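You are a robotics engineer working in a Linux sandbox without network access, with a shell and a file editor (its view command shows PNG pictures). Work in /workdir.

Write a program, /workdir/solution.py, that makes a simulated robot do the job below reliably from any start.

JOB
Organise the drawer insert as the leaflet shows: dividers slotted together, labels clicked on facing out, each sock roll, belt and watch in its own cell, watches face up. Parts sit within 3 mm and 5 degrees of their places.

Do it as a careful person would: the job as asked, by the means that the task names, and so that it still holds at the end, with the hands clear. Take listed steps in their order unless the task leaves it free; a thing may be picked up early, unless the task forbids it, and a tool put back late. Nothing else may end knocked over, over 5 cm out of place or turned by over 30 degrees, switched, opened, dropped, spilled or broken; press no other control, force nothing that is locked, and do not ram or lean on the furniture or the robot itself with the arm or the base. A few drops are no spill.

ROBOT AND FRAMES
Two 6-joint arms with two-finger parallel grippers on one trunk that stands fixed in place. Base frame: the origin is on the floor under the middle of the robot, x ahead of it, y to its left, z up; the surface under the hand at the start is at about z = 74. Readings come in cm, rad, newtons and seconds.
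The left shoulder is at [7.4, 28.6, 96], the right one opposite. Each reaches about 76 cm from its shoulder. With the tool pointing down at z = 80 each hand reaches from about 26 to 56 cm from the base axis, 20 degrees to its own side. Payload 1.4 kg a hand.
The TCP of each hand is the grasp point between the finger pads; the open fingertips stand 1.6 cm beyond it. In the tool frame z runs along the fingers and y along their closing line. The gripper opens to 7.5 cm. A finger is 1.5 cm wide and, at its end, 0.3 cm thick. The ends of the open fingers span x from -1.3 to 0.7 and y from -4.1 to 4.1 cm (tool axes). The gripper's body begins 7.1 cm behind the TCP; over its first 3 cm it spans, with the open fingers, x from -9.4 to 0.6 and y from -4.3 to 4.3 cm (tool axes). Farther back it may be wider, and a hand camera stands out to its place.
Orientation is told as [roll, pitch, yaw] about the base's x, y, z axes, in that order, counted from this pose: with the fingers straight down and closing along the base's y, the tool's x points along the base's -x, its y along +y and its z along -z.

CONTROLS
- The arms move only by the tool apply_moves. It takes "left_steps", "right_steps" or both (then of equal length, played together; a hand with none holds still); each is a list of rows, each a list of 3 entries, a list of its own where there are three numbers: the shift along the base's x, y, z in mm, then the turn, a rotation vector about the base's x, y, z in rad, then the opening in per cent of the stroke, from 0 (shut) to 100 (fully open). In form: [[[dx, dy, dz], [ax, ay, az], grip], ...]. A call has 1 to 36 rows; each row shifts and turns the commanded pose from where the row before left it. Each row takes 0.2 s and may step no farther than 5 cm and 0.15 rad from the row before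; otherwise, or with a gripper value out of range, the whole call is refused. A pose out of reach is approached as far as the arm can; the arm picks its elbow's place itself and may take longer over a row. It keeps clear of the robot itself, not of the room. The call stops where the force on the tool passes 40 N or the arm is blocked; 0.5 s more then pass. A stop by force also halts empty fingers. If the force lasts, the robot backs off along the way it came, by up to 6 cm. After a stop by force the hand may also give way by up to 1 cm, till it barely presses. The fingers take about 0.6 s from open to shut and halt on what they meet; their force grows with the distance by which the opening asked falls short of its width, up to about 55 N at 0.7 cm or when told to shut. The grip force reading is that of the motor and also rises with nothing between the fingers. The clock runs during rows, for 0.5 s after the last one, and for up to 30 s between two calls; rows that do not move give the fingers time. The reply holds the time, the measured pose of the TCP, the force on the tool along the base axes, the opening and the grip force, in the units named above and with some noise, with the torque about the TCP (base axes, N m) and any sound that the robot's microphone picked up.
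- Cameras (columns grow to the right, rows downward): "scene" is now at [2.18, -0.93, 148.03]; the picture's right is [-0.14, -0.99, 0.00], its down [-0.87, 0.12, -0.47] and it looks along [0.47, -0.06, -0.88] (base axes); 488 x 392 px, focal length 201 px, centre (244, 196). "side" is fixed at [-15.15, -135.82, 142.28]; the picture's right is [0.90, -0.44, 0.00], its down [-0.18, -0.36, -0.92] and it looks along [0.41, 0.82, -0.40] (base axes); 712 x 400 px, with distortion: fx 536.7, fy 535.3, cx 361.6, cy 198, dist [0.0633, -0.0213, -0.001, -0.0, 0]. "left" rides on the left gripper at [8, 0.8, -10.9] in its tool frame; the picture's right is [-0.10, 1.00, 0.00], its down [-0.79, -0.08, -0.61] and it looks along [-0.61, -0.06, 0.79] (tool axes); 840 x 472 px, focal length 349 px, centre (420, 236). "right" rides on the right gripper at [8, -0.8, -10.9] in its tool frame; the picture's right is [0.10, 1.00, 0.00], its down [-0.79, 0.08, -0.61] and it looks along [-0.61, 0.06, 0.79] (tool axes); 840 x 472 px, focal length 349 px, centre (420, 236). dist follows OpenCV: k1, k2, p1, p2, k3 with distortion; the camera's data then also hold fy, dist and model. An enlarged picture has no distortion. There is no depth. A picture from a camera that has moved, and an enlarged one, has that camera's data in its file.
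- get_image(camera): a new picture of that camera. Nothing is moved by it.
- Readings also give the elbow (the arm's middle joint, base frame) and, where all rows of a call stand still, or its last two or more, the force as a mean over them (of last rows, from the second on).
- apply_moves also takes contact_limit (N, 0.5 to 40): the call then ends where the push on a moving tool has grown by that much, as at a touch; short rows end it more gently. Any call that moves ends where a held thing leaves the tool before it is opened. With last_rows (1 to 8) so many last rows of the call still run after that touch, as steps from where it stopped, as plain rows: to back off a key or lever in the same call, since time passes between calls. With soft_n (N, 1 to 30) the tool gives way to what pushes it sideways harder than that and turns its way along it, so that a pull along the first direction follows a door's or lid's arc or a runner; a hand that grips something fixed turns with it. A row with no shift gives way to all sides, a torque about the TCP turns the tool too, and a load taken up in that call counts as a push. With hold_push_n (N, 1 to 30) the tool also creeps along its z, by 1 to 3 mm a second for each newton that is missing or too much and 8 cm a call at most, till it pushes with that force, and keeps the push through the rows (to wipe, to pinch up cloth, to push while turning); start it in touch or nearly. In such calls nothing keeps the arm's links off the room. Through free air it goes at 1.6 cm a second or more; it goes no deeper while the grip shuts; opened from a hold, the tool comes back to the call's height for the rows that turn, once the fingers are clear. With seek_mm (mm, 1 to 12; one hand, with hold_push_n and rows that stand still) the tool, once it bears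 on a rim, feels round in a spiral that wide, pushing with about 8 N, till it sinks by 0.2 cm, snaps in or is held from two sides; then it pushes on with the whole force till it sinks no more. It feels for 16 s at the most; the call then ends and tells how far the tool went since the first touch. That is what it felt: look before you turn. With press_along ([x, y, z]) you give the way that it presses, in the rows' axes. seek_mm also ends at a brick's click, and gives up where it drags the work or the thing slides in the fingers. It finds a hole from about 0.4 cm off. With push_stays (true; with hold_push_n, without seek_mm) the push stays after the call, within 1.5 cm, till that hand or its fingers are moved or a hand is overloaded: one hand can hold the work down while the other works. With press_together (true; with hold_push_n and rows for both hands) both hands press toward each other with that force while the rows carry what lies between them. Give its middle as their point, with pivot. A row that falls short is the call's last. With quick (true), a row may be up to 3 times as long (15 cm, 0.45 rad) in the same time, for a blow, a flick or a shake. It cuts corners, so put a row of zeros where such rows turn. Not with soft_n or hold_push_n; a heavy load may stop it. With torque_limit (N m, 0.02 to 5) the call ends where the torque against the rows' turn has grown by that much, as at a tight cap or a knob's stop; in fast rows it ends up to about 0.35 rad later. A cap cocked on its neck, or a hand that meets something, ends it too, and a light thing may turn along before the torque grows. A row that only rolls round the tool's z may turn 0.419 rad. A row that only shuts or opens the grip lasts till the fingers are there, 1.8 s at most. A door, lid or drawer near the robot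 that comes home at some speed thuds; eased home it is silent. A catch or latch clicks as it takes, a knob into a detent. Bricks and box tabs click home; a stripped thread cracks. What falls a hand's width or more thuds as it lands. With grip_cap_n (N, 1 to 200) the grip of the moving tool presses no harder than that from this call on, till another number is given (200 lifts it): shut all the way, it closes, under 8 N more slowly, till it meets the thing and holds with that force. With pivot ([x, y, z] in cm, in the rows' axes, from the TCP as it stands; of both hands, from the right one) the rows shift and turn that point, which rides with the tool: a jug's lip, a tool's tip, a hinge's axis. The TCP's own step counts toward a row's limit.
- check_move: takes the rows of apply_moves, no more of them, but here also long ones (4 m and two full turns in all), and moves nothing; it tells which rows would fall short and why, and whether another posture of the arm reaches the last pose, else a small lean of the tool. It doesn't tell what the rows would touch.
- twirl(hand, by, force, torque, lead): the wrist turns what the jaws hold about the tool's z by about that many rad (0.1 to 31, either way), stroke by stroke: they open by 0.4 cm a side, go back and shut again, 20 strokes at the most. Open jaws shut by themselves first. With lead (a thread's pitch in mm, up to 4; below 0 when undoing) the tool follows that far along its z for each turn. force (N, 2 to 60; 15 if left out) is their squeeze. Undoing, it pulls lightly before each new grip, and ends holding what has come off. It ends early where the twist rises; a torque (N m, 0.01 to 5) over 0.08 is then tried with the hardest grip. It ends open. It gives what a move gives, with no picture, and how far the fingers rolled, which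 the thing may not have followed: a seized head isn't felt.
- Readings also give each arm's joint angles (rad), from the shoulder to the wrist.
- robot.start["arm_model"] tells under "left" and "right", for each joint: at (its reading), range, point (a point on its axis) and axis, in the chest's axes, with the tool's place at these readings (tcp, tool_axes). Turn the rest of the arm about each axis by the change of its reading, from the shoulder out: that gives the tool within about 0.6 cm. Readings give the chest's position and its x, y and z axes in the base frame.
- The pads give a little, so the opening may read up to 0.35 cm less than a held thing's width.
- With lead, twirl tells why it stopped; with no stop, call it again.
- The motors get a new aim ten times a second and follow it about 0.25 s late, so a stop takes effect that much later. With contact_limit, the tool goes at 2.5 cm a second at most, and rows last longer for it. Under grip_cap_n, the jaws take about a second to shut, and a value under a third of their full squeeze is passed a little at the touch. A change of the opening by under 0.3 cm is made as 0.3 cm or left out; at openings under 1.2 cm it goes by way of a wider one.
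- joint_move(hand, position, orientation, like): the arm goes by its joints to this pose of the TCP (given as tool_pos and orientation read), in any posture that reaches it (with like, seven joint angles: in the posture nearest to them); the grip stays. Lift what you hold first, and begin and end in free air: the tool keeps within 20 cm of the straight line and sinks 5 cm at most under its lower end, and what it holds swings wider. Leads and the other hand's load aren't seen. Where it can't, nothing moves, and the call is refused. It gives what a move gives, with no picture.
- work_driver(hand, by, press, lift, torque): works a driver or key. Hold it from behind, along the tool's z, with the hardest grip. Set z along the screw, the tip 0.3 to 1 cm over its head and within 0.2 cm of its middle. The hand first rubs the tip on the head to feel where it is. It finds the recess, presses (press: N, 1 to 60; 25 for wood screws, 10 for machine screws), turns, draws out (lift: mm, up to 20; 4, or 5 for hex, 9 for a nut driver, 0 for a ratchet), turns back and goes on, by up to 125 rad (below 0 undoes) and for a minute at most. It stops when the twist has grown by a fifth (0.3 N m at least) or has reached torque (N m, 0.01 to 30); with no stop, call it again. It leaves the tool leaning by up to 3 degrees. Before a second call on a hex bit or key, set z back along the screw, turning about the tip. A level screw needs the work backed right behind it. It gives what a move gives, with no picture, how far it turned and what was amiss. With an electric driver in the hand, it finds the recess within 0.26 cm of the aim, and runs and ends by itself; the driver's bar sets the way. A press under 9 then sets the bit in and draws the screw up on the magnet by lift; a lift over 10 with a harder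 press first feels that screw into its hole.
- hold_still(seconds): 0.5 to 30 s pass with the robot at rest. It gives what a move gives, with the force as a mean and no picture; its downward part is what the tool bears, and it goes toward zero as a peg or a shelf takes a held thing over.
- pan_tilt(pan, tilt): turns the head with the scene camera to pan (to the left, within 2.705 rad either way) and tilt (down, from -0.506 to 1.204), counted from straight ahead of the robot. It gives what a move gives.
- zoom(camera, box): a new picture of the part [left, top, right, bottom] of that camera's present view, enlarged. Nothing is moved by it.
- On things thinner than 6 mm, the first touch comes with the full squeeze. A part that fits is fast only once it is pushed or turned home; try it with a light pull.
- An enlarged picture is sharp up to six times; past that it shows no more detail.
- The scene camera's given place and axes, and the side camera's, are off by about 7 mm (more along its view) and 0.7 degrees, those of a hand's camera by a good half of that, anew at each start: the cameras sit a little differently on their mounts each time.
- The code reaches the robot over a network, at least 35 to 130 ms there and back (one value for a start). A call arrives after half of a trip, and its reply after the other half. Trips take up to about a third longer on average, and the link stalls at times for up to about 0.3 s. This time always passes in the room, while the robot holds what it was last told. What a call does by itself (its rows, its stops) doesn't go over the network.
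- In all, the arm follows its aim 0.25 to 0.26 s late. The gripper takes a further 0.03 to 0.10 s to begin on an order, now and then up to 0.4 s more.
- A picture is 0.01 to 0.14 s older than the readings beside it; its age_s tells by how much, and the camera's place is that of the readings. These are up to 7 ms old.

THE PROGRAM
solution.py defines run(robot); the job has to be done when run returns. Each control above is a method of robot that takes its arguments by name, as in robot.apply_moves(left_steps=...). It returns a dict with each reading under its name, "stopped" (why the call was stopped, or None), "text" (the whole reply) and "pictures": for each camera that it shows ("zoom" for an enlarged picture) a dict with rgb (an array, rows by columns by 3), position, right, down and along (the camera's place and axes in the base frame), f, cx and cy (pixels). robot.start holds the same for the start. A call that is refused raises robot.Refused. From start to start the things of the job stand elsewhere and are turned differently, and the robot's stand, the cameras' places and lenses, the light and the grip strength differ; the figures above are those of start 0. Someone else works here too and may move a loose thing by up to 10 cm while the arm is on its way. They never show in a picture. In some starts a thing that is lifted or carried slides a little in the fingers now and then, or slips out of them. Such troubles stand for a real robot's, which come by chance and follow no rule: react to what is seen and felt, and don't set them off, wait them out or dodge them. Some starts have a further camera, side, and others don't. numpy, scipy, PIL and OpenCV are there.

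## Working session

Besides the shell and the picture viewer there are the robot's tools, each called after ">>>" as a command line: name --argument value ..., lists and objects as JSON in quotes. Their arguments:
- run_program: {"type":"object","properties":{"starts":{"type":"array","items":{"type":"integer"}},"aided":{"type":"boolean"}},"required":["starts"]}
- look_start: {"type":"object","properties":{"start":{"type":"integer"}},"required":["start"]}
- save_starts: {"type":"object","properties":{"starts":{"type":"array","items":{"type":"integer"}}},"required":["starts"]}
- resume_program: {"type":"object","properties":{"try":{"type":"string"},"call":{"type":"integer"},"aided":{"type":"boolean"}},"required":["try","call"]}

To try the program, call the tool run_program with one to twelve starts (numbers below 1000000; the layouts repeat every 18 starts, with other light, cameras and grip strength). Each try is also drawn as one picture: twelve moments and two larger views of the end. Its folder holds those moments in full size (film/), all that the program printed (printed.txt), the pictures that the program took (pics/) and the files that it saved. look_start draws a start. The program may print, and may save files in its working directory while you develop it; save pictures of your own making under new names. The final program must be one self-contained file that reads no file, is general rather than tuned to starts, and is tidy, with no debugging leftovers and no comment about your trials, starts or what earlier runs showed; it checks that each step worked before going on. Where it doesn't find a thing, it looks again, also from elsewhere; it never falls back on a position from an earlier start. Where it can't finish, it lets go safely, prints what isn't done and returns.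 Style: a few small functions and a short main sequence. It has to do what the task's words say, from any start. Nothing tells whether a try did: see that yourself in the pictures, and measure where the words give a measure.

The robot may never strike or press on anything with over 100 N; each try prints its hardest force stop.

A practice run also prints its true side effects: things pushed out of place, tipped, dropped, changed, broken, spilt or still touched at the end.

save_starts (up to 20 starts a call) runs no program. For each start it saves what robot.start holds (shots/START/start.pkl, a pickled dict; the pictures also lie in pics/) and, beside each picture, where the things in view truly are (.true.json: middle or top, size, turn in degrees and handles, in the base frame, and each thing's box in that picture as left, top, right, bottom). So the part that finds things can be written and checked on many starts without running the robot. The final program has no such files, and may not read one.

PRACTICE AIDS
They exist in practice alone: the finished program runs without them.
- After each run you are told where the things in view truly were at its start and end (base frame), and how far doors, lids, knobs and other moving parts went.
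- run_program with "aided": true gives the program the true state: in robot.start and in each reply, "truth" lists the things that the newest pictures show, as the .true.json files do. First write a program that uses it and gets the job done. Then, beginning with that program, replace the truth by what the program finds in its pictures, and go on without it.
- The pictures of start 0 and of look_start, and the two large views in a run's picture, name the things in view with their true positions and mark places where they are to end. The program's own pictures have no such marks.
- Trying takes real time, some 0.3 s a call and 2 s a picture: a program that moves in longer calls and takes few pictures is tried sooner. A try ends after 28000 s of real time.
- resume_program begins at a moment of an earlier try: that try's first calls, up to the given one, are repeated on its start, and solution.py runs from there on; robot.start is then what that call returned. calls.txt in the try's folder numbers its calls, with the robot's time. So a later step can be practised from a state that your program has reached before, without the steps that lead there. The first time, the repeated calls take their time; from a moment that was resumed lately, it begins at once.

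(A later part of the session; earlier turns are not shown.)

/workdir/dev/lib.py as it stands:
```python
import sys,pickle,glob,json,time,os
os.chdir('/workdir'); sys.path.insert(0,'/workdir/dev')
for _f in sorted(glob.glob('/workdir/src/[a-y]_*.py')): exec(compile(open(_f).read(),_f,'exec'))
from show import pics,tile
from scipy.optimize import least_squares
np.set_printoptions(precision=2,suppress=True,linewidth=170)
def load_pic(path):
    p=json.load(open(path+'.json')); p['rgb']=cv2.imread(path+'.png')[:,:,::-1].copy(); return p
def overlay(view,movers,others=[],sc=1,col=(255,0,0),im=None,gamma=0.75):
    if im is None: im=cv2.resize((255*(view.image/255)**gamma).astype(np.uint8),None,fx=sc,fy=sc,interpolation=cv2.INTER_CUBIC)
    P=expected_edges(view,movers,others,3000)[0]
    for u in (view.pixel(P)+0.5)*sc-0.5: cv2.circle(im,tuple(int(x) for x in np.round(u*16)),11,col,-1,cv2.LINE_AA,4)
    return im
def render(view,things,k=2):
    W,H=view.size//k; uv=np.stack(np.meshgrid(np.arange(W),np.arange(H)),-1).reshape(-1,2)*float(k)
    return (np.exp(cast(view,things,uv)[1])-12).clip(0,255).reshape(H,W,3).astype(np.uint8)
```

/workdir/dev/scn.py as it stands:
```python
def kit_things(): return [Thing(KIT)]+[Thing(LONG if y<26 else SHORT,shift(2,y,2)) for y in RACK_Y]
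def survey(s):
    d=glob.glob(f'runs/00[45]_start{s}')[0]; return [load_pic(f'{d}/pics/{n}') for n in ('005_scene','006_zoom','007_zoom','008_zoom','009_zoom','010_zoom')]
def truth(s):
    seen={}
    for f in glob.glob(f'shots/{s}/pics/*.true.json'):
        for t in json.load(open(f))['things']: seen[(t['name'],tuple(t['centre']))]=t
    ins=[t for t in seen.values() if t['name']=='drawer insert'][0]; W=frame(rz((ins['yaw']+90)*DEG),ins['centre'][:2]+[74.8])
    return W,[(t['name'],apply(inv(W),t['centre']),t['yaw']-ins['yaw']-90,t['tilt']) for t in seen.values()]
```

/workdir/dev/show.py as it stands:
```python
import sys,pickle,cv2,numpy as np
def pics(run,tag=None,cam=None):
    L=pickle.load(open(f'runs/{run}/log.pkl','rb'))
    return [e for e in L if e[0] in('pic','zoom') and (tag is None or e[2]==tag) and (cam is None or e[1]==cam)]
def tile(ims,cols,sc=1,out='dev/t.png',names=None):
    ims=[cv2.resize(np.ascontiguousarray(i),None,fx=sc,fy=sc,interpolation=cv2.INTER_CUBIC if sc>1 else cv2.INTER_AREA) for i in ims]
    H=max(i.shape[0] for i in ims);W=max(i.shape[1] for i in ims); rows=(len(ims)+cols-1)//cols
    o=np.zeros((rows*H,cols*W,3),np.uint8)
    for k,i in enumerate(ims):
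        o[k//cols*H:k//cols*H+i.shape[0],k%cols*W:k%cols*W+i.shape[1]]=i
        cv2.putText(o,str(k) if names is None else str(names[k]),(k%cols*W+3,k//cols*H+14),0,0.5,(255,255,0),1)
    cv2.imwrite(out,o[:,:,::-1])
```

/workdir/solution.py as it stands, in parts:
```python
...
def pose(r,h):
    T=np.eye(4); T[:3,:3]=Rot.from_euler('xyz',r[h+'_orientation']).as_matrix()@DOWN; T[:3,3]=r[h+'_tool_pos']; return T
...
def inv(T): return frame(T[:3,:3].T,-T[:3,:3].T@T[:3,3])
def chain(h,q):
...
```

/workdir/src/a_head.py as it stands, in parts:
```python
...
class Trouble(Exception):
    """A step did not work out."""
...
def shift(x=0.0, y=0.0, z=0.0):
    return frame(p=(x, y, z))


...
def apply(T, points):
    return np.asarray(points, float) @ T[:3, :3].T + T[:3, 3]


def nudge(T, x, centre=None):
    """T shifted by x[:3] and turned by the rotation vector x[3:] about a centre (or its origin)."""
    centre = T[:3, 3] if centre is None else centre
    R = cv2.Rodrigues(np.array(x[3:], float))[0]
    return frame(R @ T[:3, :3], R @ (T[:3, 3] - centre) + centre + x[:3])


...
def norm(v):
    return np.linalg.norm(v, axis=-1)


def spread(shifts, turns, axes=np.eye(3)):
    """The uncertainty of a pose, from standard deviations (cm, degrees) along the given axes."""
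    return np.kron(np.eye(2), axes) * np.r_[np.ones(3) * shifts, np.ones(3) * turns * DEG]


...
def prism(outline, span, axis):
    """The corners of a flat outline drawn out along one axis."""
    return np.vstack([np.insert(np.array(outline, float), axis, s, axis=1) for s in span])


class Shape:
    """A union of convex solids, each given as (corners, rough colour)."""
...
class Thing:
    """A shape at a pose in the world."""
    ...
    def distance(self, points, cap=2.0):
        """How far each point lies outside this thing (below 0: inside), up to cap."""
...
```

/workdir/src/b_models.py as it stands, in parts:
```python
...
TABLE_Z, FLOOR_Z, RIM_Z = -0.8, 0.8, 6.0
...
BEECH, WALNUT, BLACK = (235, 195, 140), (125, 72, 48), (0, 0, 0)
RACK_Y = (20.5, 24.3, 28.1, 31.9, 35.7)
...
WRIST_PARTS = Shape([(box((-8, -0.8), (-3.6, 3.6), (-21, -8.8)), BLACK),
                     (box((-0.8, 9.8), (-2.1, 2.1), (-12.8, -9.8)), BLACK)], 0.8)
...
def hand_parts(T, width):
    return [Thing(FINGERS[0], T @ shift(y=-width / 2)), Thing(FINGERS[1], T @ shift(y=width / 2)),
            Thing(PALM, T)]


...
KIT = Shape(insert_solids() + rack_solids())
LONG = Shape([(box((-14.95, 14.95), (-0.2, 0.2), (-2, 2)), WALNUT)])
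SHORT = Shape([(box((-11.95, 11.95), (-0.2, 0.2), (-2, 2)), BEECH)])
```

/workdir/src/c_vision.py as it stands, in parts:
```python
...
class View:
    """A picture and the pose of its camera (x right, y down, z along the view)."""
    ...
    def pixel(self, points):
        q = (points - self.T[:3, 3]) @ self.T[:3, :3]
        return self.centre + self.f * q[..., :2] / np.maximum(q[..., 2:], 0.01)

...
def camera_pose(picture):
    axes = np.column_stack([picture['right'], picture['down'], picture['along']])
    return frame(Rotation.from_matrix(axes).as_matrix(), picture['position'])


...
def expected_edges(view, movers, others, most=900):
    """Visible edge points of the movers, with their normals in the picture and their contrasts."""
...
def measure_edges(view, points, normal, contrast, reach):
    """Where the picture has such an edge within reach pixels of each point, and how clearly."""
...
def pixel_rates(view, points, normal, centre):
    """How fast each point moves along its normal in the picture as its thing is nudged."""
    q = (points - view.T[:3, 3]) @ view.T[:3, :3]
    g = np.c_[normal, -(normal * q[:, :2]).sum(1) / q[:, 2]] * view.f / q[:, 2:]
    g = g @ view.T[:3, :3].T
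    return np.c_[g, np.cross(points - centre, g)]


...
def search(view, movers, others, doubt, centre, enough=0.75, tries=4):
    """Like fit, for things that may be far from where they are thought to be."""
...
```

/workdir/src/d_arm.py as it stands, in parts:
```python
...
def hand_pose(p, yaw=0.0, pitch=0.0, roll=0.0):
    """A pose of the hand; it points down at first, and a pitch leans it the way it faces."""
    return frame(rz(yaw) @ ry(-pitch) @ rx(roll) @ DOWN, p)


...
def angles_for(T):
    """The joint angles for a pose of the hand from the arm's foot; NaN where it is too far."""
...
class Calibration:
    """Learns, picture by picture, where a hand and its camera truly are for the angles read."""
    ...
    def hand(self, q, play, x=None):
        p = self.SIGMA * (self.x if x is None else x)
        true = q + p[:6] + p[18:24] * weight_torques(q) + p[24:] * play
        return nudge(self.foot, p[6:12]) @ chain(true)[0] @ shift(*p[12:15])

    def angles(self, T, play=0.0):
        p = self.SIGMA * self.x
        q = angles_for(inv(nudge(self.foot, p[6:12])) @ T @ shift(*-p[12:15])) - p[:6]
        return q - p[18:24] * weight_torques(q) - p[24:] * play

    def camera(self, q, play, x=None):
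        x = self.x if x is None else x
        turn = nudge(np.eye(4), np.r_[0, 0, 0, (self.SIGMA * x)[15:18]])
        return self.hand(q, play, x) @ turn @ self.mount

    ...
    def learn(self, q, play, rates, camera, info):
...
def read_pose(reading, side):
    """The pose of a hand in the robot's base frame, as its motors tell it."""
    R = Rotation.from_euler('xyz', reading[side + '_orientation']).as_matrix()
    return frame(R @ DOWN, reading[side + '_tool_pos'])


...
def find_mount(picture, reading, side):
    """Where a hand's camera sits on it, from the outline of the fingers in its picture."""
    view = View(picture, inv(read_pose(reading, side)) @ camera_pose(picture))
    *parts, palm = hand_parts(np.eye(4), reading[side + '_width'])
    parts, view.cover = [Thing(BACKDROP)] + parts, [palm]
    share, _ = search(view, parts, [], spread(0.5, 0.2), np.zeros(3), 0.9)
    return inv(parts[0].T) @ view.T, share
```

View /workdir/dev/t.png

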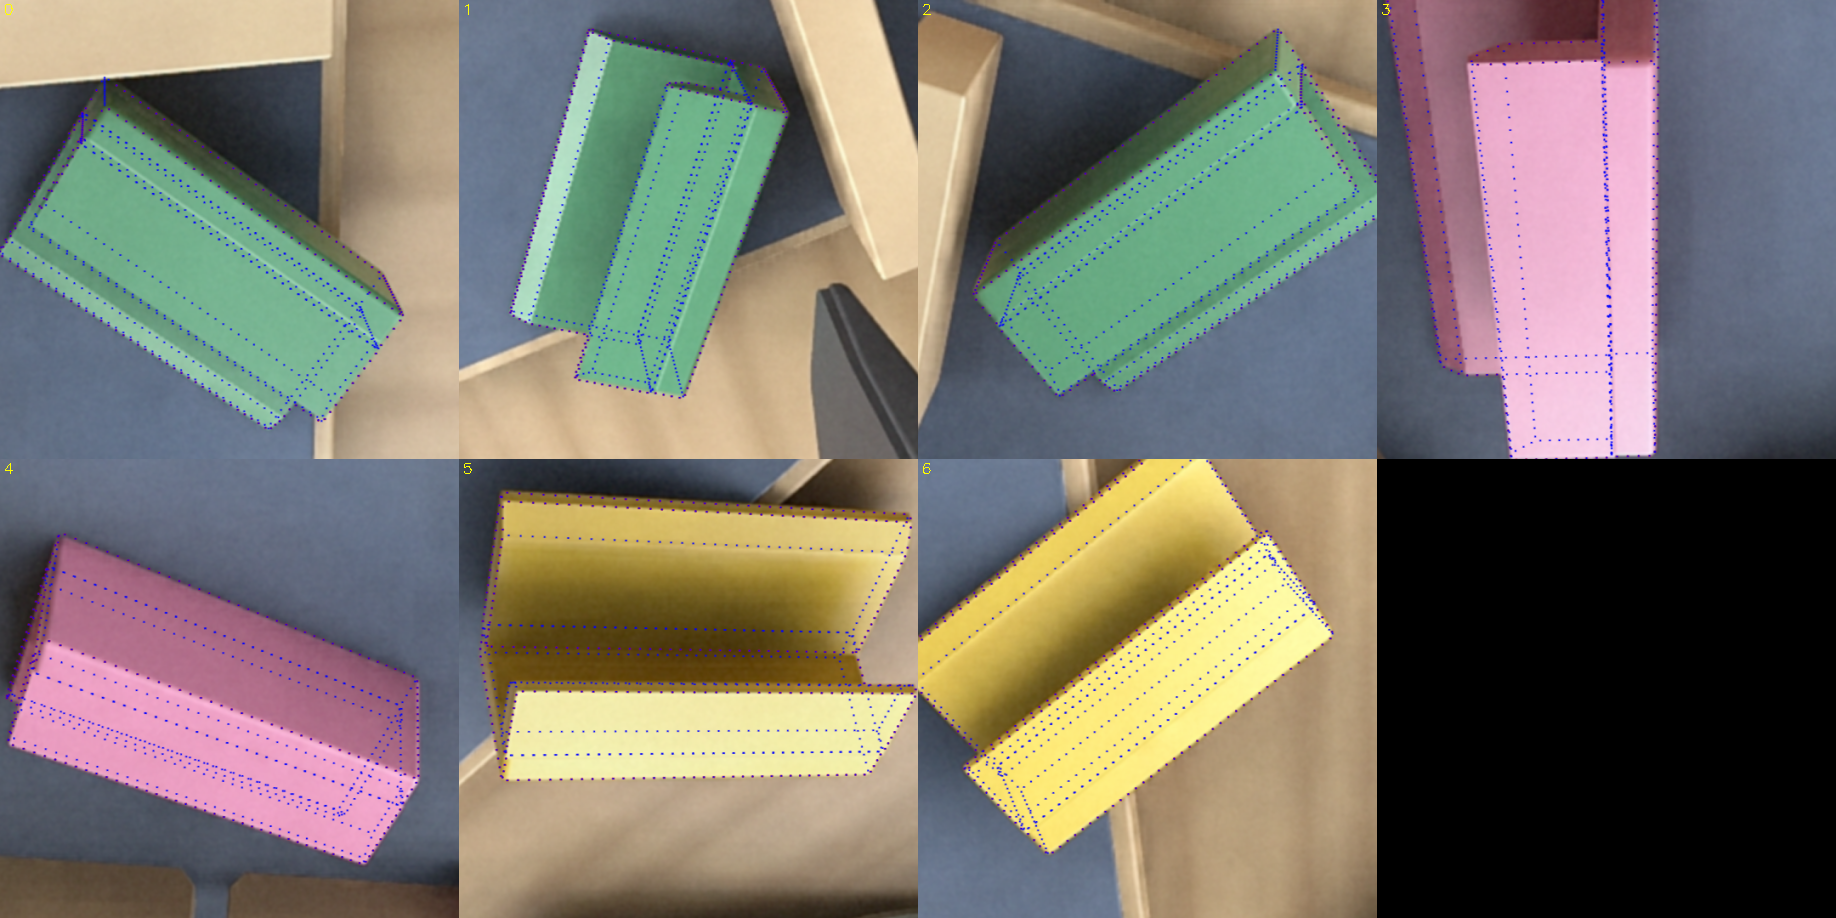

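```bash
cd /workdir
cat >> src/b_models.py <<'E'
BEYOND = Thing(Shape([(box((24, 60), (-70, 70), (TABLE_Z, 9)), BLACK),
                      (box((28, 60), (-70, 0), (TABLE_Z, 35)), BLACK)], 3))
PLATFORM = Shape([(box((-30, 15.5), (-46, 46), (80, 89.5)), BLACK)], 1.5)


def label_shape(colour):
    """A label as it sits on the front wall: the web on top, the long leg with the text outside."""
    legs = [[(0.84 * s, 0), (0.54 * s, 0), (0.54 * s, 0.45 - h), (0.74 * s, -h), (0.84 * s, -h)]
            for s, h in ((-1, 2.0), (1, 1.1))]
    return Shape([(box((-0.84, 0.84), (-2.2, 2.2), (0, 0.5)), colour)]
                 + [(prism(leg, (-2.2, 2.2), 1), colour) for leg in legs], 0.2)
E
cat > src/e_motion.py <<'E'
# ---------------------------------------------------------------- moving an arm

def clearance(parts, obstacles, cap=2.0):
    """The least distance between two lists of things, up to cap."""
    points = np.vstack([apply(t.T, t.shape.points) for t in parts])
    low, high, least = points.min(0) - cap, points.max(0) + cap, cap
    for obstacle in obstacles:
        corners = apply(obstacle.T, obstacle.shape.corners)
        if (corners.min(0) < high).all() and (corners.max(0) > low).all():
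            least = min(least, obstacle.distance(points, cap).min())
            edges = apply(obstacle.T, obstacle.shape.points)
            edges = edges[((edges > low) & (edges < high)).all(1)]
            if len(edges):
                least = min(least, *[t.distance(edges, cap).min() for t in parts])
    return least


def eased(count):
    return (1 - np.cos(np.pi * np.arange(1, count + 1) / count)) / 2


class Arm:
    """Brings a hand to true poses in the world, against the friction in the arm's joints."""

    def __init__(self, robot, side):
        self.robot, self.side = robot, side
        self.calibration = Calibration(FEET[side], np.eye(4))
        self.q = self.aim = angles_for(inv(FEET[side]) @ read_pose(robot.start, side))
        self.play, self.bias = np.zeros(6), np.zeros(6)
        self.drag = np.array([0.25, 0.8, 0.45, 0.55, 0.55, 0.4]) * DEG
        self.opening, self.held, self.hold = 7.5, None, None
        self.update(robot.start)

    def update(self, reply):
        q = angles_for(inv(FEET[self.side]) @ read_pose(reply, self.side))
        self.play = np.clip(self.play + (q - self.q) / (0.15 * DEG), -1, 1)
        self.q, self.reply, self.width = q, reply, reply[self.side + '_width']
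        self.T = self.calibration.hand(q, self.play)
        if self.held:
            self.held.T = self.T @ self.hold

    def parts(self, T=None, width=None):
        """The hand and what it holds, at a pose."""
        T = self.T if T is None else T
        parts = hand_parts(T, self.width if width is None else width) + [Thing(WRIST_PARTS, T)]
        return parts + ([Thing(self.held.shape, T @ self.hold)] if self.held else [])

    def room(self, T):
        """How far (rad) the joints would be from their limits at a pose; below 0: out of reach."""
        q = self.calibration.angles(T)
        return np.nan_to_num(np.minimum(q - JOINT_LOW, JOINT_HIGH - q).min(), nan=-1.0)

    def send(self, aims, **options):
        """Commands these joint angles, one row each or more where the step is long."""
        rows, poses = [], [chain(aim)[0] for aim in [self.aim] + list(aims)]
        for A, B in zip(poses, poses[1:]):
            step = gap(A, B)
            n = int(max(norm(step[:3]) / 4.5, norm(step[3:]) / 0.14)) + 1
            rows += [[list(step[:3] * 10 / n), list(step[3:] / n), self.opening / 0.075]] * n
        self.aim = aims[-1]
        for k in range(0, len(rows), 36):
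            self.update(self.robot.apply_moves(**{self.side + '_steps': rows[k:k + 36]}, **options))
            if self.reply['stopped']:
                self.aim = self.q + self.bias
                raise Trouble(f'the {self.side} arm was stopped: {self.reply["stopped"]}')

    def follow(self, path, free=True):
        """Moves through these joint angles, each aimed beyond by what its friction will take."""
        before, at, lead, way, aims = self.q, self.q, self.aim - self.q, np.zeros(6), []
        for q in path:
            moves = abs(q - at) > 0.07 * DEG
            way, at = np.where(moves, np.sign(q - at), way), np.where(moves, q, at)
            aims.append(at + np.where(way, self.bias + self.drag * way, lead))
        self.send(aims + aims[-1:])
        if free:
            short = np.clip(at - self.q, -0.6 * DEG, 0.6 * DEG) * abs(way)
            stuck = abs(self.q - before) < 0.04 * DEG
            self.bias = self.bias + np.where(stuck, 0.07 * DEG * way, 0.25 * short)
            self.drag = np.maximum(self.drag + 0.08 * short * way, 0.1 * DEG)

    def slide(self, T, step=1.0, free=True):
        """Moves the hand in a straight line."""
        x = gap(self.T, T)
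        count = int(1.6 * max(norm(x[:3]), 25 * norm(x[3:])) / step) + 1
        poses = [nudge(self.T, s * x) for s in eased(count)]
        if min(self.room(pose) for pose in poses) < -0.04:
            raise Trouble(f'a pose is out of reach of the {self.side} arm')
        way = np.sign(self.calibration.angles(T) - self.q)
        play = np.where(abs(self.calibration.angles(T) - self.q) > 0.3 * DEG, way, self.play)
        self.follow([self.calibration.angles(pose, play) for pose in poses], free)

    def settle(self, T, within=0.1, points=np.zeros((1, 3)), tries=8):
        """Slides to a pose and corrects till the given points of the hand are near their places."""
        for _ in range(tries):
            miss = norm(apply(self.T, points) - apply(T, points)).max()
            if miss < within and norm(gap(self.T, T)[3:]) < 10 * DEG * within:
                break
            self.slide(T)

    def swing(self, goal, obstacles, margin=1.5):
        """Moves by the joints to these angles, in an arc high enough to clear the obstacles."""
        def room(q):
            return clearance(self.parts(self.calibration.hand(q, 0)), obstacles, margin)

        needed = min(room(self.q), room(goal)) - 0.15
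        for rise in (0, 0.1, 0.2, 0.35, 0.5, 0.7):
            count = int(max(abs(goal - self.q).max(), 2 * rise) / 0.05) + 3
            s = eased(count)
            path = self.q + np.outer(s, goal - self.q)
            path[:, 1] -= rise * np.sqrt(4 * s * (1 - s))
            if all(room(q) >= needed for q in path):
                return self.follow(path)
        raise Trouble(f'no free way for the {self.side} arm')

    def grip(self, opening, rows=3, **options):
        self.opening = float(np.clip(opening, 0, 7.5))
        self.send([self.aim] * rows, **options)

    def take(self, thing):
        self.held, self.hold = thing, inv(self.T) @ thing.T

    def release(self, opening):
        self.held = None
        self.grip(opening)
E
cat > src/f_bench.py <<'E'
# ---------------------------------------------------------------- the work place

def copies(things):
    return [Thing(t.shape, t.T, t.name) for t in things]


def shifted(view, X):
    """Moves a view, with the hand that it sees, by the transform X."""
    for part in [view] + view.cover:
        part.T = X @ part.T


class Bench:
    """What is known of the work place, and the ways to look at it."""

    def __init__(self, robot):
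        self.robot = robot
        self.left, self.right = self.arms = Arm(robot, 'left'), Arm(robot, 'right')
        self.kit = Thing(KIT)
        self.dividers = [Thing(LONG if y < 26 else SHORT, shift(2, y, 2)) for y in RACK_Y]
        self.loose, self.done, self.limits = {}, set(), []
        self.base = np.eye(4)

    def things(self, *but):
        """Everything that stands on the table."""
        but += tuple(arm.held for arm in self.arms)
        return [t for t in [self.kit, *self.dividers, *self.loose.values()] if t not in but]

    def obstacles(self, arm, *but):
        other = self.left if arm is self.right else self.right
        return self.things(*but) + self.limits + other.parts()

    def travel(self, arm, T, margin=1.5):
        if arm.room(T) < -0.04:
            raise Trouble(f'a pose is out of reach of the {arm.side} arm')
        arm.swing(arm.calibration.angles(T), self.obstacles(arm), margin)

    def park(self, arm):
        s = 1 if arm is self.left else -1
        goal = angles_for(inv(FEET[arm.side]) @ hand_pose((13, 55 * s, 100), 70 * DEG * s))
        if abs(goal - arm.q).max() > 0.1:
            arm.swing(goal, self.obstacles(arm) if self.limits else [])

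    def picture(self, camera):
        return self.robot.get_image(camera=camera)['pictures'][camera]

    def enlarged(self, camera, picture, view, point, times):
        """A sharper view of what lies around a point of the given view."""
        half = view.size / times / 2
        middle = np.clip(view.pixel(np.array(point, float)), half, view.size - half)
        frame_box = [float(c) for c in np.r_[middle - half, middle + half]]
        zoom = self.robot.zoom(camera=camera, box=frame_box)['pictures']['zoom']
        close = View(zoom, view.T @ inv(camera_pose(picture)) @ camera_pose(zoom))
        close.cover = view.cover
        return close

    def find_kit(self):
        """Finds the insert and the rack with the head's camera, and from them the arms' feet."""
        for tilt in (1.0, 0.9, 1.1):
            self.robot.pan_tilt(pan=0.05, tilt=tilt)
            picture = self.picture('scene')
            view, kit = View(picture, shift(-42, 0, -74.8) @ camera_pose(picture)), copies(self.things())
            search(view, kit, [], spread([7, 7, 0.7], [0.7, 0.7, 3]), np.zeros(3), 0.7, 8)
            shifted(view, inv(kit[0].T))
            views = [self.enlarged('scene', picture, view, (0, y, 0), 2.6) for y in (-30, 0, 30)]
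            kit = copies(self.things())
            share, _ = fit(views, kit, [], spread(0.5, 0.5), np.zeros(3))
            if share > 0.62:
                break
        else:
            raise Trouble('the drawer insert was not found')
        for v in views + [view]:
            shifted(v, inv(kit[0].T))
        self.head = picture, view
        self.base = view.T @ inv(camera_pose(picture))
        self.limits = [BEYOND, Thing(PLATFORM, self.base)]
        for arm in self.arms:
            arm.calibration.foot = self.base @ FEET[arm.side]
            arm.update(arm.reply)
        return views

    def look(self, arm, picture=None):
        """A view from a hand's camera, placed by the kit; it also refines the arm's calibration."""
        picture, calibration = picture or self.picture(arm.side), arm.calibration
        view = View(picture, calibration.camera(arm.q, arm.play))
        view.cover = hand_parts(view.T @ inv(calibration.mount), arm.width)
        view.picture, eye = picture, view.T[:3, 3]
        rates = calibration.rates(arm.q, arm.play)
        doubt = calibration.doubt(rates)
        blur = norm(pixel_rates(view, apply(view.T, [[0, 0, 28]] * 2), np.eye(2), eye) @ doubt).max()
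        kit = copies(t for t in self.things() if t is self.kit or t in self.dividers)
        others = [t for t in self.obstacles(arm) if t is not BEYOND and t is not self.kit
                  and t not in self.dividers] + ([arm.held] if arm.held else [])
        if blur > 3:
            view.share, info = search(view, kit, others, 1.3 * doubt, eye)
        else:
            view.share, info = fit([view], kit, others, 1.5 * doubt, eye)
        if view.share > 0.55:
            shifted(view, inv(kit[0].T))
            calibration.learn(arm.q, arm.play, rates, view.T, info)
            arm.update(arm.reply)
        return view
E
cat > dev/trace.py <<'E'


# ---- dev only
import pickle, time, traceback, base64, zlib
np.set_printoptions(precision=2, suppress=True, linewidth=170)
LOGF = open('log.txt', 'w')
def log(*a): print(*a, file=LOGF, flush=True)
class Spy:
    def __init__(s, robot): s._r, s.start, s.Refused, s.n, s.calls = robot, robot.start, robot.Refused, 0, []
    def __getattr__(s, name):
        f = getattr(s._r, name)
        def g(**kw):
            r = f(**kw); s.n += 1
            extra = [str(v)[:200] for k, v in r.items() if ('reach' in k or 'sound' in k or k == 'stopped') and v]
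            if extra: log('#', s.n, name, extra)
            s.calls.append((s.n, name, kw, {k: v for k, v in r.items() if k != 'pictures'}))
            return r
        return g
VIEWS = []
def keep(b, tag, view, things=None):
    VIEWS.append((b.robot.n, tag, view.T.copy(), view.f, view.centre, cv2.imencode('.jpg', view.image.clip(0, 255).astype(np.uint8), [1, 92])[1],
                  [(t.name, t.T.copy()) for t in (things or [])]))
_look = Bench.look
def look(s, arm, *a, **k):
    T = arm.T; t = time.process_time(); v = _look(s, arm, *a, **k)
    log('look', s.robot.n, arm.side, 'share %.2f' % v.share, 'at', arm.T[:3, 3], 'moved', gap(T, arm.T)[:3], gap(T, arm.T)[3:] / DEG, 't %.1f' % (time.process_time() - t))
    keep(s, 'look', v, [x for x in list(s.loose.values()) + s.dividers]); return v
Bench.look = look
def checkpoint(b, name):
    r = b.robot; b.robot = b.left.robot = b.right.robot = None
    try: pickle.dump((r.n, b), open(name + '.pkl', 'wb'))
    except Exception as e: log('no checkpoint', e)
    b.robot = b.left.robot = b.right.robot = r; log('checkpoint', name, r.n)
def traced(body):
    def run(robot):
        spy = Spy(robot)
        try: body(spy)
        except Exception: print(traceback.format_exc()[-1500:]); log(traceback.format_exc())
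        pickle.dump(spy.calls, open('calls.pkl', 'wb')); pickle.dump(VIEWS, open('views.pkl', 'wb'))
    return run
E
cat > dev/build.sh <<'E'
#!/bin/bash
# usage: dev/build.sh experiment.py
cd /workdir
( for f in src/[a-z]_*.py; do cat $f; echo; echo; done; [ -n "$1" ] && cat dev/trace.py "$@" ) > solution.py
python -m pyflakes solution.py 2>/dev/null | grep -v -E "imported but unused|redefinition" ; python -c "import ast;ast.parse(open('solution.py').read())"
E
chmod +x dev/build.sh; python -m pyflakes --version; python - <<'E'
exec(open('/workdir/dev/lib.py').read()); exec(open('dev/scn.py').read())
for s in range(18):
    W,t=truth(s); print(s,W[:2,3],round(np.arctan2(W[1,0],W[0,0])/DEG,1),end=' | ')
E
```

```text
0 [35.5 -4. ] 0.0 | 1 [45.9 -4. ] -1.0 | 2 [40.5  1. ] 0.0 | 3 [40.5  6. ] 0.0 | 4 [40.5  6. ] 0.0 | 5 [45.5 11. ] 0.0 | 6 [39.9  1.9] 0.0 | 7 [45.5 -4. ] 0.0 | 8 [35.5  6. ] 0.0 | 9 [40.5  6. ] 0.0 | 10 [40.5  1. ] 0.0 | 11 [45.5  6. ] 0.0 | 12 [50.4 -3.5] -2.0 | 13 [45.5 11. ] 0.0 | 14 [45.5  6. ] 0.0 | 15 [50.5  6. ] 0.0 | 16 [40.5 11. ] 0.0 | 17 [45.5 -4. ] 0.0 | 
python3.13: No module named pyflakes
```

```bash
cd /workdir; wc -l src/*; sed -i '/pyflakes/d' dev/build.sh; cat >> dev/build.sh <<'E'
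python -c "import ast;ast.parse(open('solution.py').read())"
E
cat >> src/f_bench.py <<'E'

    def calibrate(self, arm):
        """Shows the kit to a hand's camera in varied postures, the first of them well above it."""
        s = 1 if arm is self.left else -1
        stances = [((-2, 4 * s, 20), -25 * s, 15, 0), ((-6, 14 * s, 20), 15 * s, 5, 0),
                   ((0, 2 * s, 15), -70 * s, 25, 0), ((-4, 8 * s, 14), 30 * s, 20, 15 * s),
                   ((2, 22 * s, 14), -40 * s, 0, -10 * s), ((-9, -4 * s, 13), -95 * s, 20, 0),
                   ((0, 0, 13), 0, 30, 0), ((-4, 16 * s, 12), -80 * s, -10, 0)]
        mounted = False
        for p, *turns in stances:
            poses = [hand_pose(p, *np.add(turns, (0, lean, 0)) * DEG) for lean in (0, 10, 20, 30)]
            poses = [T for T in poses if arm.room(T) > 0.05
                     and clearance(arm.parts(T), self.obstacles(arm), 4) > 3]
            if not poses:
                continue
            self.travel(arm, poses[0], 3)
            picture = self.picture(arm.side)
            if not mounted:
                arm.calibration.mount, share = find_mount(picture, arm.reply, arm.side)
                mounted = share > 0.85
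            if mounted:
                self.look(arm, picture)
        if len(arm.calibration.sightings) < 4:
            raise Trouble(f'the {arm.side} arm could not be calibrated')
E
cat > dev/x1.py <<'E'
@traced
def run(robot):
    b = Bench(robot)
    for arm in b.arms: b.park(arm)
    for v in b.find_kit(): keep(b, 'scene', v)
    log('base', inv(b.base)[:3, 3])
    b.calibrate(b.right); b.park(b.right); b.calibrate(b.left)
    checkpoint(b, 'cal')
    a = b.left; rng = np.random.default_rng(1)
    for k in range(8):
        T = hand_pose((rng.uniform(-6, 4), rng.uniform(-5, 25), 11), rng.uniform(-90, 10) * DEG, 20 * DEG)
        if a.room(T) < 0.05: continue
        b.travel(a, T); out = []
        for i in range(7):
            x = gap(T, a.T); out.append('%.1f/%.1f' % (10 * norm(x[:3]), norm(x[3:]) / DEG)); a.slide(T)
        b.look(a); T2 = shift(z=-2) @ T; a.slide(T2); log('settle', *out, 'down', 10 * gap(T2, a.T)[:3], 'bias', a.bias / DEG, 'drag', a.drag / DEG)
        a.slide(T)
    # press on the front rim with shut fingers
    for yaw, pitch, y in ((0, 0, 12), (-90, 25, 2)):
        a.grip(0); T = hand_pose((-12.5, y, 10), yaw * DEG, pitch * DEG); b.travel(a, T); b.look(a)
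        T = shift(z=-2.2) @ T; a.settle(T); aim = a.aim.copy(); A = chain(aim)[0]
        log('press from', a.T[:3, 3], a.reply['left_wrist_force'])
        for dz in (0.3, 0.6, 1, 1.5, 2, 2.5, 2, 1, 0):
            a.send([angles_for(shift(z=-dz) @ A)] * 3)
            log(dz, 'p', gap(T, a.T)[:3], 'w', gap(T, a.T)[3:] / DEG, 'F', a.reply['left_wrist_force'], a.reply['left_torque'], 'lag', (a.aim - a.q) / DEG)
        a.slide(shift(z=3) @ T); b.look(a)
    r = robot.joint_move(hand='left', position=[36, 20, 92], orientation=[0, 0, 0]); a.update(r)
    a.aim = angles_for(inv(FEET['left']) @ hand_pose((36, 20, 92))); log('jm', (a.aim - a.q) / DEG, r['text'][:300])
    for k in range(3):
        T = shift(1, 1, 1) @ a.T; a.slide(T); log(10 * gap(T, a.T)[:3], a.bias / DEG)
E
dev/build.sh dev/x1.py
```

```text
  126 src/a_head.py
   63 src/b_models.py
  188 src/c_vision.py
  118 src/d_arm.py
  124 src/e_motion.py
  102 src/f_bench.py
  721 total
```

>>> run_program --starts '[3]'

```text
start 3: the program ran to its end; ended at 313 s after 177 calls; force stops 0; side effects: none; picture: runs/012_start3/film.png
truly, at the start (base frame, cm): drawer insert middle [40.5, 6.0, 78.0], turned -90.0 degrees; long divider middle [42.5, 26.5, 76.8], turned 0.0 degrees; long divider middle [42.5, 30.3, 76.8], turned 0.0 degrees; short divider middle [42.5, 34.1, 76.8], turned 0.0 degrees; short divider middle [42.5, 37.9, 76.8], turned 0.0 degrees; short divider middle [42.5, 41.7, 76.8], turned 0.0 degrees; sock roll middle [46.9, -16.0, 77.2], turned -96.0 degrees; sock roll middle [29.5, -24.8, 77.2], turned -90.0 degrees; sock roll middle [46.9, -33.6, 77.2], turned -84.0 degrees; sock roll middle [38.2, -16.0, 77.2], turned -96.0 degrees; sock roll middle [57.2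, -15.0, 77.2], turned 93.0 degrees; sock roll middle [35.3, -32.9, 77.2], turned -136.0 degrees; coiled belt middle [57.2, -30.1, 76.3], turned 128.0 degrees; coiled belt middle [29.5, -16.0, 76.3], turned 20.0 degrees; coiled belt middle [36.9, -24.4, 76.3], turned -96.0 degrees; padded watch middle [55.0, -43.7, 76.2], turned -172.0 degrees
truly, at the end (base frame, cm): drawer insert middle [40.5, 6.0, 78.0], turned -90.0 degrees; long divider middle [42.5, 26.5, 76.8], turned 0.0 degrees; long divider middle [42.5, 30.3, 76.8], turned 0.0 degrees; short divider middle [42.5, 34.1, 76.8], turned 0.0 degrees; short divider middle [42.5, 37.9, 76.8], turned 0.0 degrees; short divider middle [42.5, 41.7, 76.8], turned 0.0 degrees; sock roll middle [46.9, -16.0, 77.2], turned -96.0 degrees; sock roll middle [29.5, -24.8, 77.2], turned -90.0 degrees; sock roll middle [46.9, -33.6, 77.2], turned -84.0 degrees; sock roll middle [38.2, -16.0, 77.2], turned -96.0 degrees; sock roll middle [57.2, -15.0, 77.2], turned 93.0 degrees; sock roll middle [35.3, -32.9, 77.2], turned -136.0 degrees; coiled belt middle [57.2, -30.1, 76.3], turned 128.0 degrees; coiled belt middle [29.5, -16.0, 76.3], turned 20.0 degrees; coiled belt middle [36.9, -24.4, 76.3], turned -96.0 degrees; padded watch middle [55.0, -43.7, 76.2], turned -172.0 degrees
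```

```bash
cd /workdir; cat runs/012_start3/log.txt | cut -c1-220
```

```text
base [40.98  5.21 73.71]
look 16 right share 0.71 at [-0.27 -4.9  13.97] moved [-0.22 -2.82 -0.9 ] [-2.44  3.29 -6.48] t 1.0
look 19 right share 0.40 at [-4.   -8.05 14.01] moved [0. 0. 0.] [0. 0. 0.] t 0.9
look 22 right share 0.65 at [  3.09 -20.8   13.41] moved [ 1.2   1.18 -0.33] [-0.56 -1.16  0.32] t 0.9
look 24 right share 0.75 at [-8.68  4.94 12.25] moved [ 0.37  0.98 -0.44] [0.43 0.84 0.35] t 0.3
look 26 right share 0.30 at [-0.05  0.05 12.6 ] moved [0. 0. 0.] [0. 0. 0.] t 0.1
look 28 right share 0.81 at [ -3.62 -15.78  11.81] moved [ 0.39  0.23 -0.13] [-0.21 -0.16  0.31] t 0.1
look 33 left share 0.71 at [-1.06  4.64 18.5 ] moved [ 0.83  0.69 -1.49] [ 2.15  4.15 -7.95] t 1.6
look 35 left share 0.80 at [-6.83 13.05 19.66] moved [-0.74 -0.78 -0.34] [-0.81  0.11 -0.07] t 0.4
look 37 left share 0.60 at [ 0.01  2.19 14.75] moved [ 0.11  0.01 -0.02] [ 0.23 -0.18  0.18] t 0.1
look 40 left share 0.81 at [-3.79  7.72 13.93] moved [ 0.14 -0.17  0.  ] [-0.14 -0.38 -0.09] t 0.1
look 43 left share 0.75 at [ 2.16 21.8  14.06] moved [ 0.12 -0.09  0.04] [-0.11  0.09 -0.01] t 0.1
look 45 left share 0.48 at [-8.92 -3.9  12.83] moved [0. 0. 0.] [0. 0. 0.] t 0.0
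look 47 left share 0.72 at [-0.08 -0.11 12.83] moved [ 0.1  -0.12  0.03] [-0.05 -0.13 -0.05] t 0.1
look 49 left share 0.62 at [-4.01 15.89 11.91] moved [-0.   -0.09 -0.01] [-0.04  0.05 -0.  ] t 0.1
no checkpoint Can't pickle <class '<run_path>.Bench'>: import of module '<run_path>' failed
checkpoint cal 49
look 58 left share 0.73 at [-0.95 23.49 11.01] moved [-0.06 -0.02  0.02] [0.22 0.02 0.01] t 0.1
settle 0.9/0.6 1.0/0.2 0.7/0.3 2.2/0.5 0.7/0.2 0.5/0.1 0.3/0.2 down [ 0.07 -0.09  1.3 ] bias [ 0.1  -0.24  0.08 -0.17 -0.03  0.13] drag [0.28 0.72 0.4  0.48 0.6  0.34]
look 69 left share 0.70 at [ 3.57  4.32 11.  ] moved [-0.03  0.   -0.06] [0.05 0.17 0.01] t 0.1
settle 1.9/0.3 1.2/0.3 0.8/0.1 0.8/0.1 0.9/0.2 0.7/0.2 0.7/0.2 down [ 0.82 -0.29  0.8 ] bias [-0.06 -0.1  -0.03 -0.06  0.06  0.09] drag [0.27 0.77 0.5  0.49 0.57 0.31]
look 80 left share 0.69 at [ 2.21  7.38 10.94] moved [ 0.02 -0.02  0.03] [-0.05 -0.09 -0.02] t 0.1
settle 1.8/0.4 1.2/0.3 1.1/0.3 1.6/0.1 1.1/0.2 3.5/0.4 1.7/0.1 down [ 1.1  -0.26  1.04] bias [-0.05 -0.27 -0.08  0.01  0.15  0.13] drag [0.24 0.8  0.57 0.57 0.58 0.26]
look 91 left share 0.75 at [-5.8  17.58 10.97] moved [-0.02  0.   -0.03] [0.   0.14 0.04] t 0.1
settle 1.2/0.3 0.5/0.3 0.4/0.2 0.5/0.2 1.3/0.2 0.9/0.2 1.2/0.4 down [-0.76  1.23 -1.25] bias [ 0.11 -0.22 -0.16  0.25 -0.13  0.05] drag [0.25 0.77 0.53 0.53 0.59 0.23]
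look 102 left share 0.64 at [-2.75 18.66 10.96] moved [-0.    0.01  0.  ] [ 0.03 -0.    0.01] t 0.1
settle 1.3/0.3 0.5/0.1 0.5/0.1 1.2/0.1 0.6/0.1 0.4/0.1 0.6/0.2 down [-0.52  0.18 -0.19] bias [ 0.06 -0.16 -0.25  0.28 -0.11  0.02] drag [0.25 0.76 0.52 0.53 0.56 0.27]
look 113 left share 0.50 at [-1.41 -1.09 11.13] moved [0. 0. 0.] [0. 0. 0.] t 0.1
settle 1.3/0.4 0.4/0.2 1.2/0.2 0.6/0.1 2.3/0.2 1.9/0.4 0.9/0.2 down [-0.36 -0.87  0.23] bias [ 0.03 -0.16 -0.36  0.33 -0.14  0.06] drag [0.26 0.75 0.57 0.47 0.55 0.26]
look 124 left share 0.67 at [-4.01  2.91 10.96] moved [0.01 0.01 0.  ] [-0.    0.02 -0.  ] t 0.1
settle 1.3/0.3 1.3/0.3 1.8/0.1 1.9/0.2 1.2/0.1 0.9/0.2 0.7/0.2 down [-1.    1.06 -1.02] bias [-0.05 -0.24 -0.1   0.3   0.04  0.28] drag [0.27 0.77 0.51 0.44 0.53 0.26]
look 135 left share 0.77 at [-3.05  9.44 11.2 ] moved [ 0.   -0.02 -0.  ] [-0.03 -0.01 -0.01] t 0.1
settle 2.2/0.5 1.2/0.2 1.4/0.3 0.6/0.3 0.7/0.2 2.2/0.5 0.9/0.2 down [-0.33  0.25 -0.59] bias [-0.   -0.28 -0.13  0.34 -0.06  0.2 ] drag [0.28 0.77 0.52 0.46 0.48 0.26]
look 140 left share 0.76 at [-12.42  11.91  10.02] moved [-0.02  0.03  0.  ] [ 0.02  0.06 -0.02] t 0.1
press from [-12.57  11.98   7.82] [3.0, -0.3, -1.4]
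0.3 p [-0.03 -0.05 -0.1 ] w [-0.   -0.03 -0.08] F [2.7, -1.2, -0.4] [-0.02, 0.09, 0.03] lag [-0.14 -0.63  0.5  -0.49  0.32 -0.18]
0.6 p [-0.01 -0.06 -0.19] w [-0.09 -0.19 -0.1 ] F [2.4, -0.7, 1.9] [0.0, 0.03, 0.02] lag [-0.15 -0.24  0.62 -0.84  0.36 -0.15]
1 p [ 0.   -0.07 -0.21] w [-0.11 -0.23 -0.12] F [1.2, 0.2, 5.4] [0.0, 0.06, 0.06] lag [-0.18  0.29  0.99 -1.73  0.36 -0.12]
1.5 p [-0.01 -0.07 -0.25] w [-0.12 -0.25 -0.18] F [1.0, -0.8, 9.3] [0.13, 0.03, 0.03] lag [-0.24  1.    1.38 -2.84  0.36 -0.07]
2 p [ 0.01 -0.06 -0.3 ] w [-0.12 -0.25 -0.17] F [0.8, 1.1, 13.4] [0.11, 0.1, -0.01] lag [-0.14  1.69  1.82 -3.97  0.36 -0.05]
2.5 p [ 0.   -0.06 -0.34] w [-0.12 -0.25 -0.25] F [0.2, 0.6, 16.3] [0.18, 0.12, 0.04] lag [-0.21  2.45  2.2  -5.11  0.37  0.02]
2 p [ 0.   -0.06 -0.32] w [-0.11 -0.23 -0.23] F [0.0, 0.1, 14.2] [0.22, 0.09, 0.01] lag [-0.19  1.68  1.81 -3.94  0.37 -0.  ]
1 p [-0.03 -0.05 -0.25] w [-0.07 -0.14 -0.28] F [1.2, -0.6, 6.0] [0.13, 0.08, 0.01] lag [-0.24  0.29  0.98 -1.73  0.37  0.04]
0 p [-0.2   0.04 -0.18] w [ 0.13  0.25 -0.21] F [0.5, 0.3, -1.3] [-0.05, 0.03, 0.04] lag [-0.17 -1.   -0.02  0.2   0.34 -0.03]
look 158 left share 0.77 at [-12.44  12.01  10.94] moved [ 0.01 -0.01  0.01] [-0.01 -0.02 -0.  ] t 0.1
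look 161 left share 0.44 at [-12.47   2.27  10.05] moved [0. 0. 0.] [0. 0. 0.] t 0.1
press from [-12.55   2.01   7.74] [0.4, 1.1, 1.6]
0.3 p [-0.06 -0.   -0.11] w [ 0.09 -0.07 -0.04] F [1.0, 0.9, 5.7] [0.16, 0.05, -0.02] lag [-0.13  0.84  0.61 -0.8  -0.72 -0.24]
0.6 p [-0.06 -0.   -0.13] w [ 0.08 -0.07 -0.07] F [-0.3, 0.5, 7.9] [0.12, 0.05, 0.0] lag [-0.16  1.29  0.9  -1.54 -0.71 -0.22]
1 p [-0.05 -0.01 -0.17] w [ 0.08 -0.07 -0.06] F [-0.3, 1.9, 12.1] [0.2, 0.05, 0.01] lag [-0.15  1.86  1.27 -2.48 -0.71 -0.23]
1.5 p [-0.07  0.   -0.23] w [ 0.03 -0.09  0.03] F [-1.8, 4.5, 16.0] [0.3, 0.11, 0.02] lag [-0.14  2.7   1.55 -3.52 -0.72 -0.36]
2 p [-0.03 -0.03 -0.31] w [ 0.03 -0.09  0.03] F [-2.9, 5.6, 20.8] [0.26, 0.21, -0.04] lag [-0.13  3.36  2.04 -4.67 -0.73 -0.37]
2.5 p [-0.04 -0.05 -0.35] w [-0.02 -0.07  0.06] F [-4.1, 5.9, 25.5] [0.44, 0.19, 0.01] lag [-0.18  4.19  2.41 -5.83 -0.67 -0.44]
2 p [-0.04 -0.05 -0.32] w [-0.   -0.04  0.07] F [-3.5, 5.0, 22.6] [0.43, 0.15, 0.02] lag [-0.16  3.35  2.04 -4.62 -0.68 -0.45]
1 p [-0.08 -0.02 -0.27] w [0.07 0.07 0.17] F [-0.4, 2.4, 13.5] [0.3, 0.15, 0.06] lag [-0.15  1.87  1.19 -2.26 -0.73 -0.58]
0 p [-0.13 -0.04 -0.17] w [-0.01  0.12  0.  ] F [0.8, -0.4, 5.5] [0.21, 0.1, 0.06] lag [-0.27  0.48  0.25  0.09 -0.55 -0.43]
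look 173 left share 0.43 at [-12.5    1.96  10.79] moved [0. 0. 0.] [0. 0. 0.] t 0.1
jm [ 0.13  0.75 -0.79  0.68  0.36  0.39] time: 309.1
left_tool_pos: [35.89, 19.88, 92.06]
left_orientation: [-0.009, -0.009, -0.009]
left_wrist_force: [-6.4, 2.1, -2.7]
left_torque: [-0.11, -0.08, -0.01]
left_width: 0.0
left_grasp_force: 40.0
left_joint angles: [0.286, 0.337, 0.0, 1.663, 1.131, 1.564, 0.278]
left_elbow: [16.29, 26.99, 120.
[-1.41  0.17  0.71] [-0.08 -0.15 -0.14  0.24 -0.11  0.08]
[-0.09 -0.15  1.03] [-0.09 -0.13 -0.1   0.2  -0.04  0.09]
[-0.05 -0.5  -0.77] [-0.08 -0.13 -0.15  0.26 -0.04  0.06]
```

```bash
cd /workdir; cat >> dev/lib.py <<'E'
def views(run):
    out=[]
    for n,tag,T,f,c,jpg,things in pickle.load(open(glob.glob(f'runs/{run}*')[0]+'/views.pkl','rb')):
        v=View(dict(f=f,cx=c[0]+.5,cy=c[1]+.5,rgb=np.zeros((4,4,3))),T); v.image=cv2.imdecode(jpg,1).astype(np.float32); v.size=np.array(v.image.shape[1::-1]); v.n,v.tag,v.things=n,tag,things; out.append(v)
    return out
def rack(): return [Thing(KIT)]+[Thing(LONG if y<26 else SHORT,shift(2,y,2)) for y in RACK_Y]
def found(v,movers,others=[],sc=1):
    im=cv2.resize((255*(v.image/255)**0.8).astype(np.uint8),None,fx=sc,fy=sc,interpolation=cv2.INTER_CUBIC)
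    P,N,C=expected_edges(v,movers,others,2000)
    if len(P)>1:
        e,cl=measure_edges(v,P,N,C,2); ok=cl*(abs(((e-v.pixel(P))*N).sum(1))<1.2)
        for u,o in zip((v.pixel(P)+.5)*sc-.5,ok): cv2.circle(im,tuple(int(x) for x in np.round(u*16)),18,(int(255*(1-o)),int(200*o),0),-1,cv2.LINE_AA,4)
    return im
E
python -c "
exec(open('dev/lib.py').read())
V=[v for v in views('012') if v.n in (19,26,45,113,161,37)]
tile([found(v,rack()) for v in V],3,0.75,names=[v.n for v in V])"
```

```text
(no output)
```

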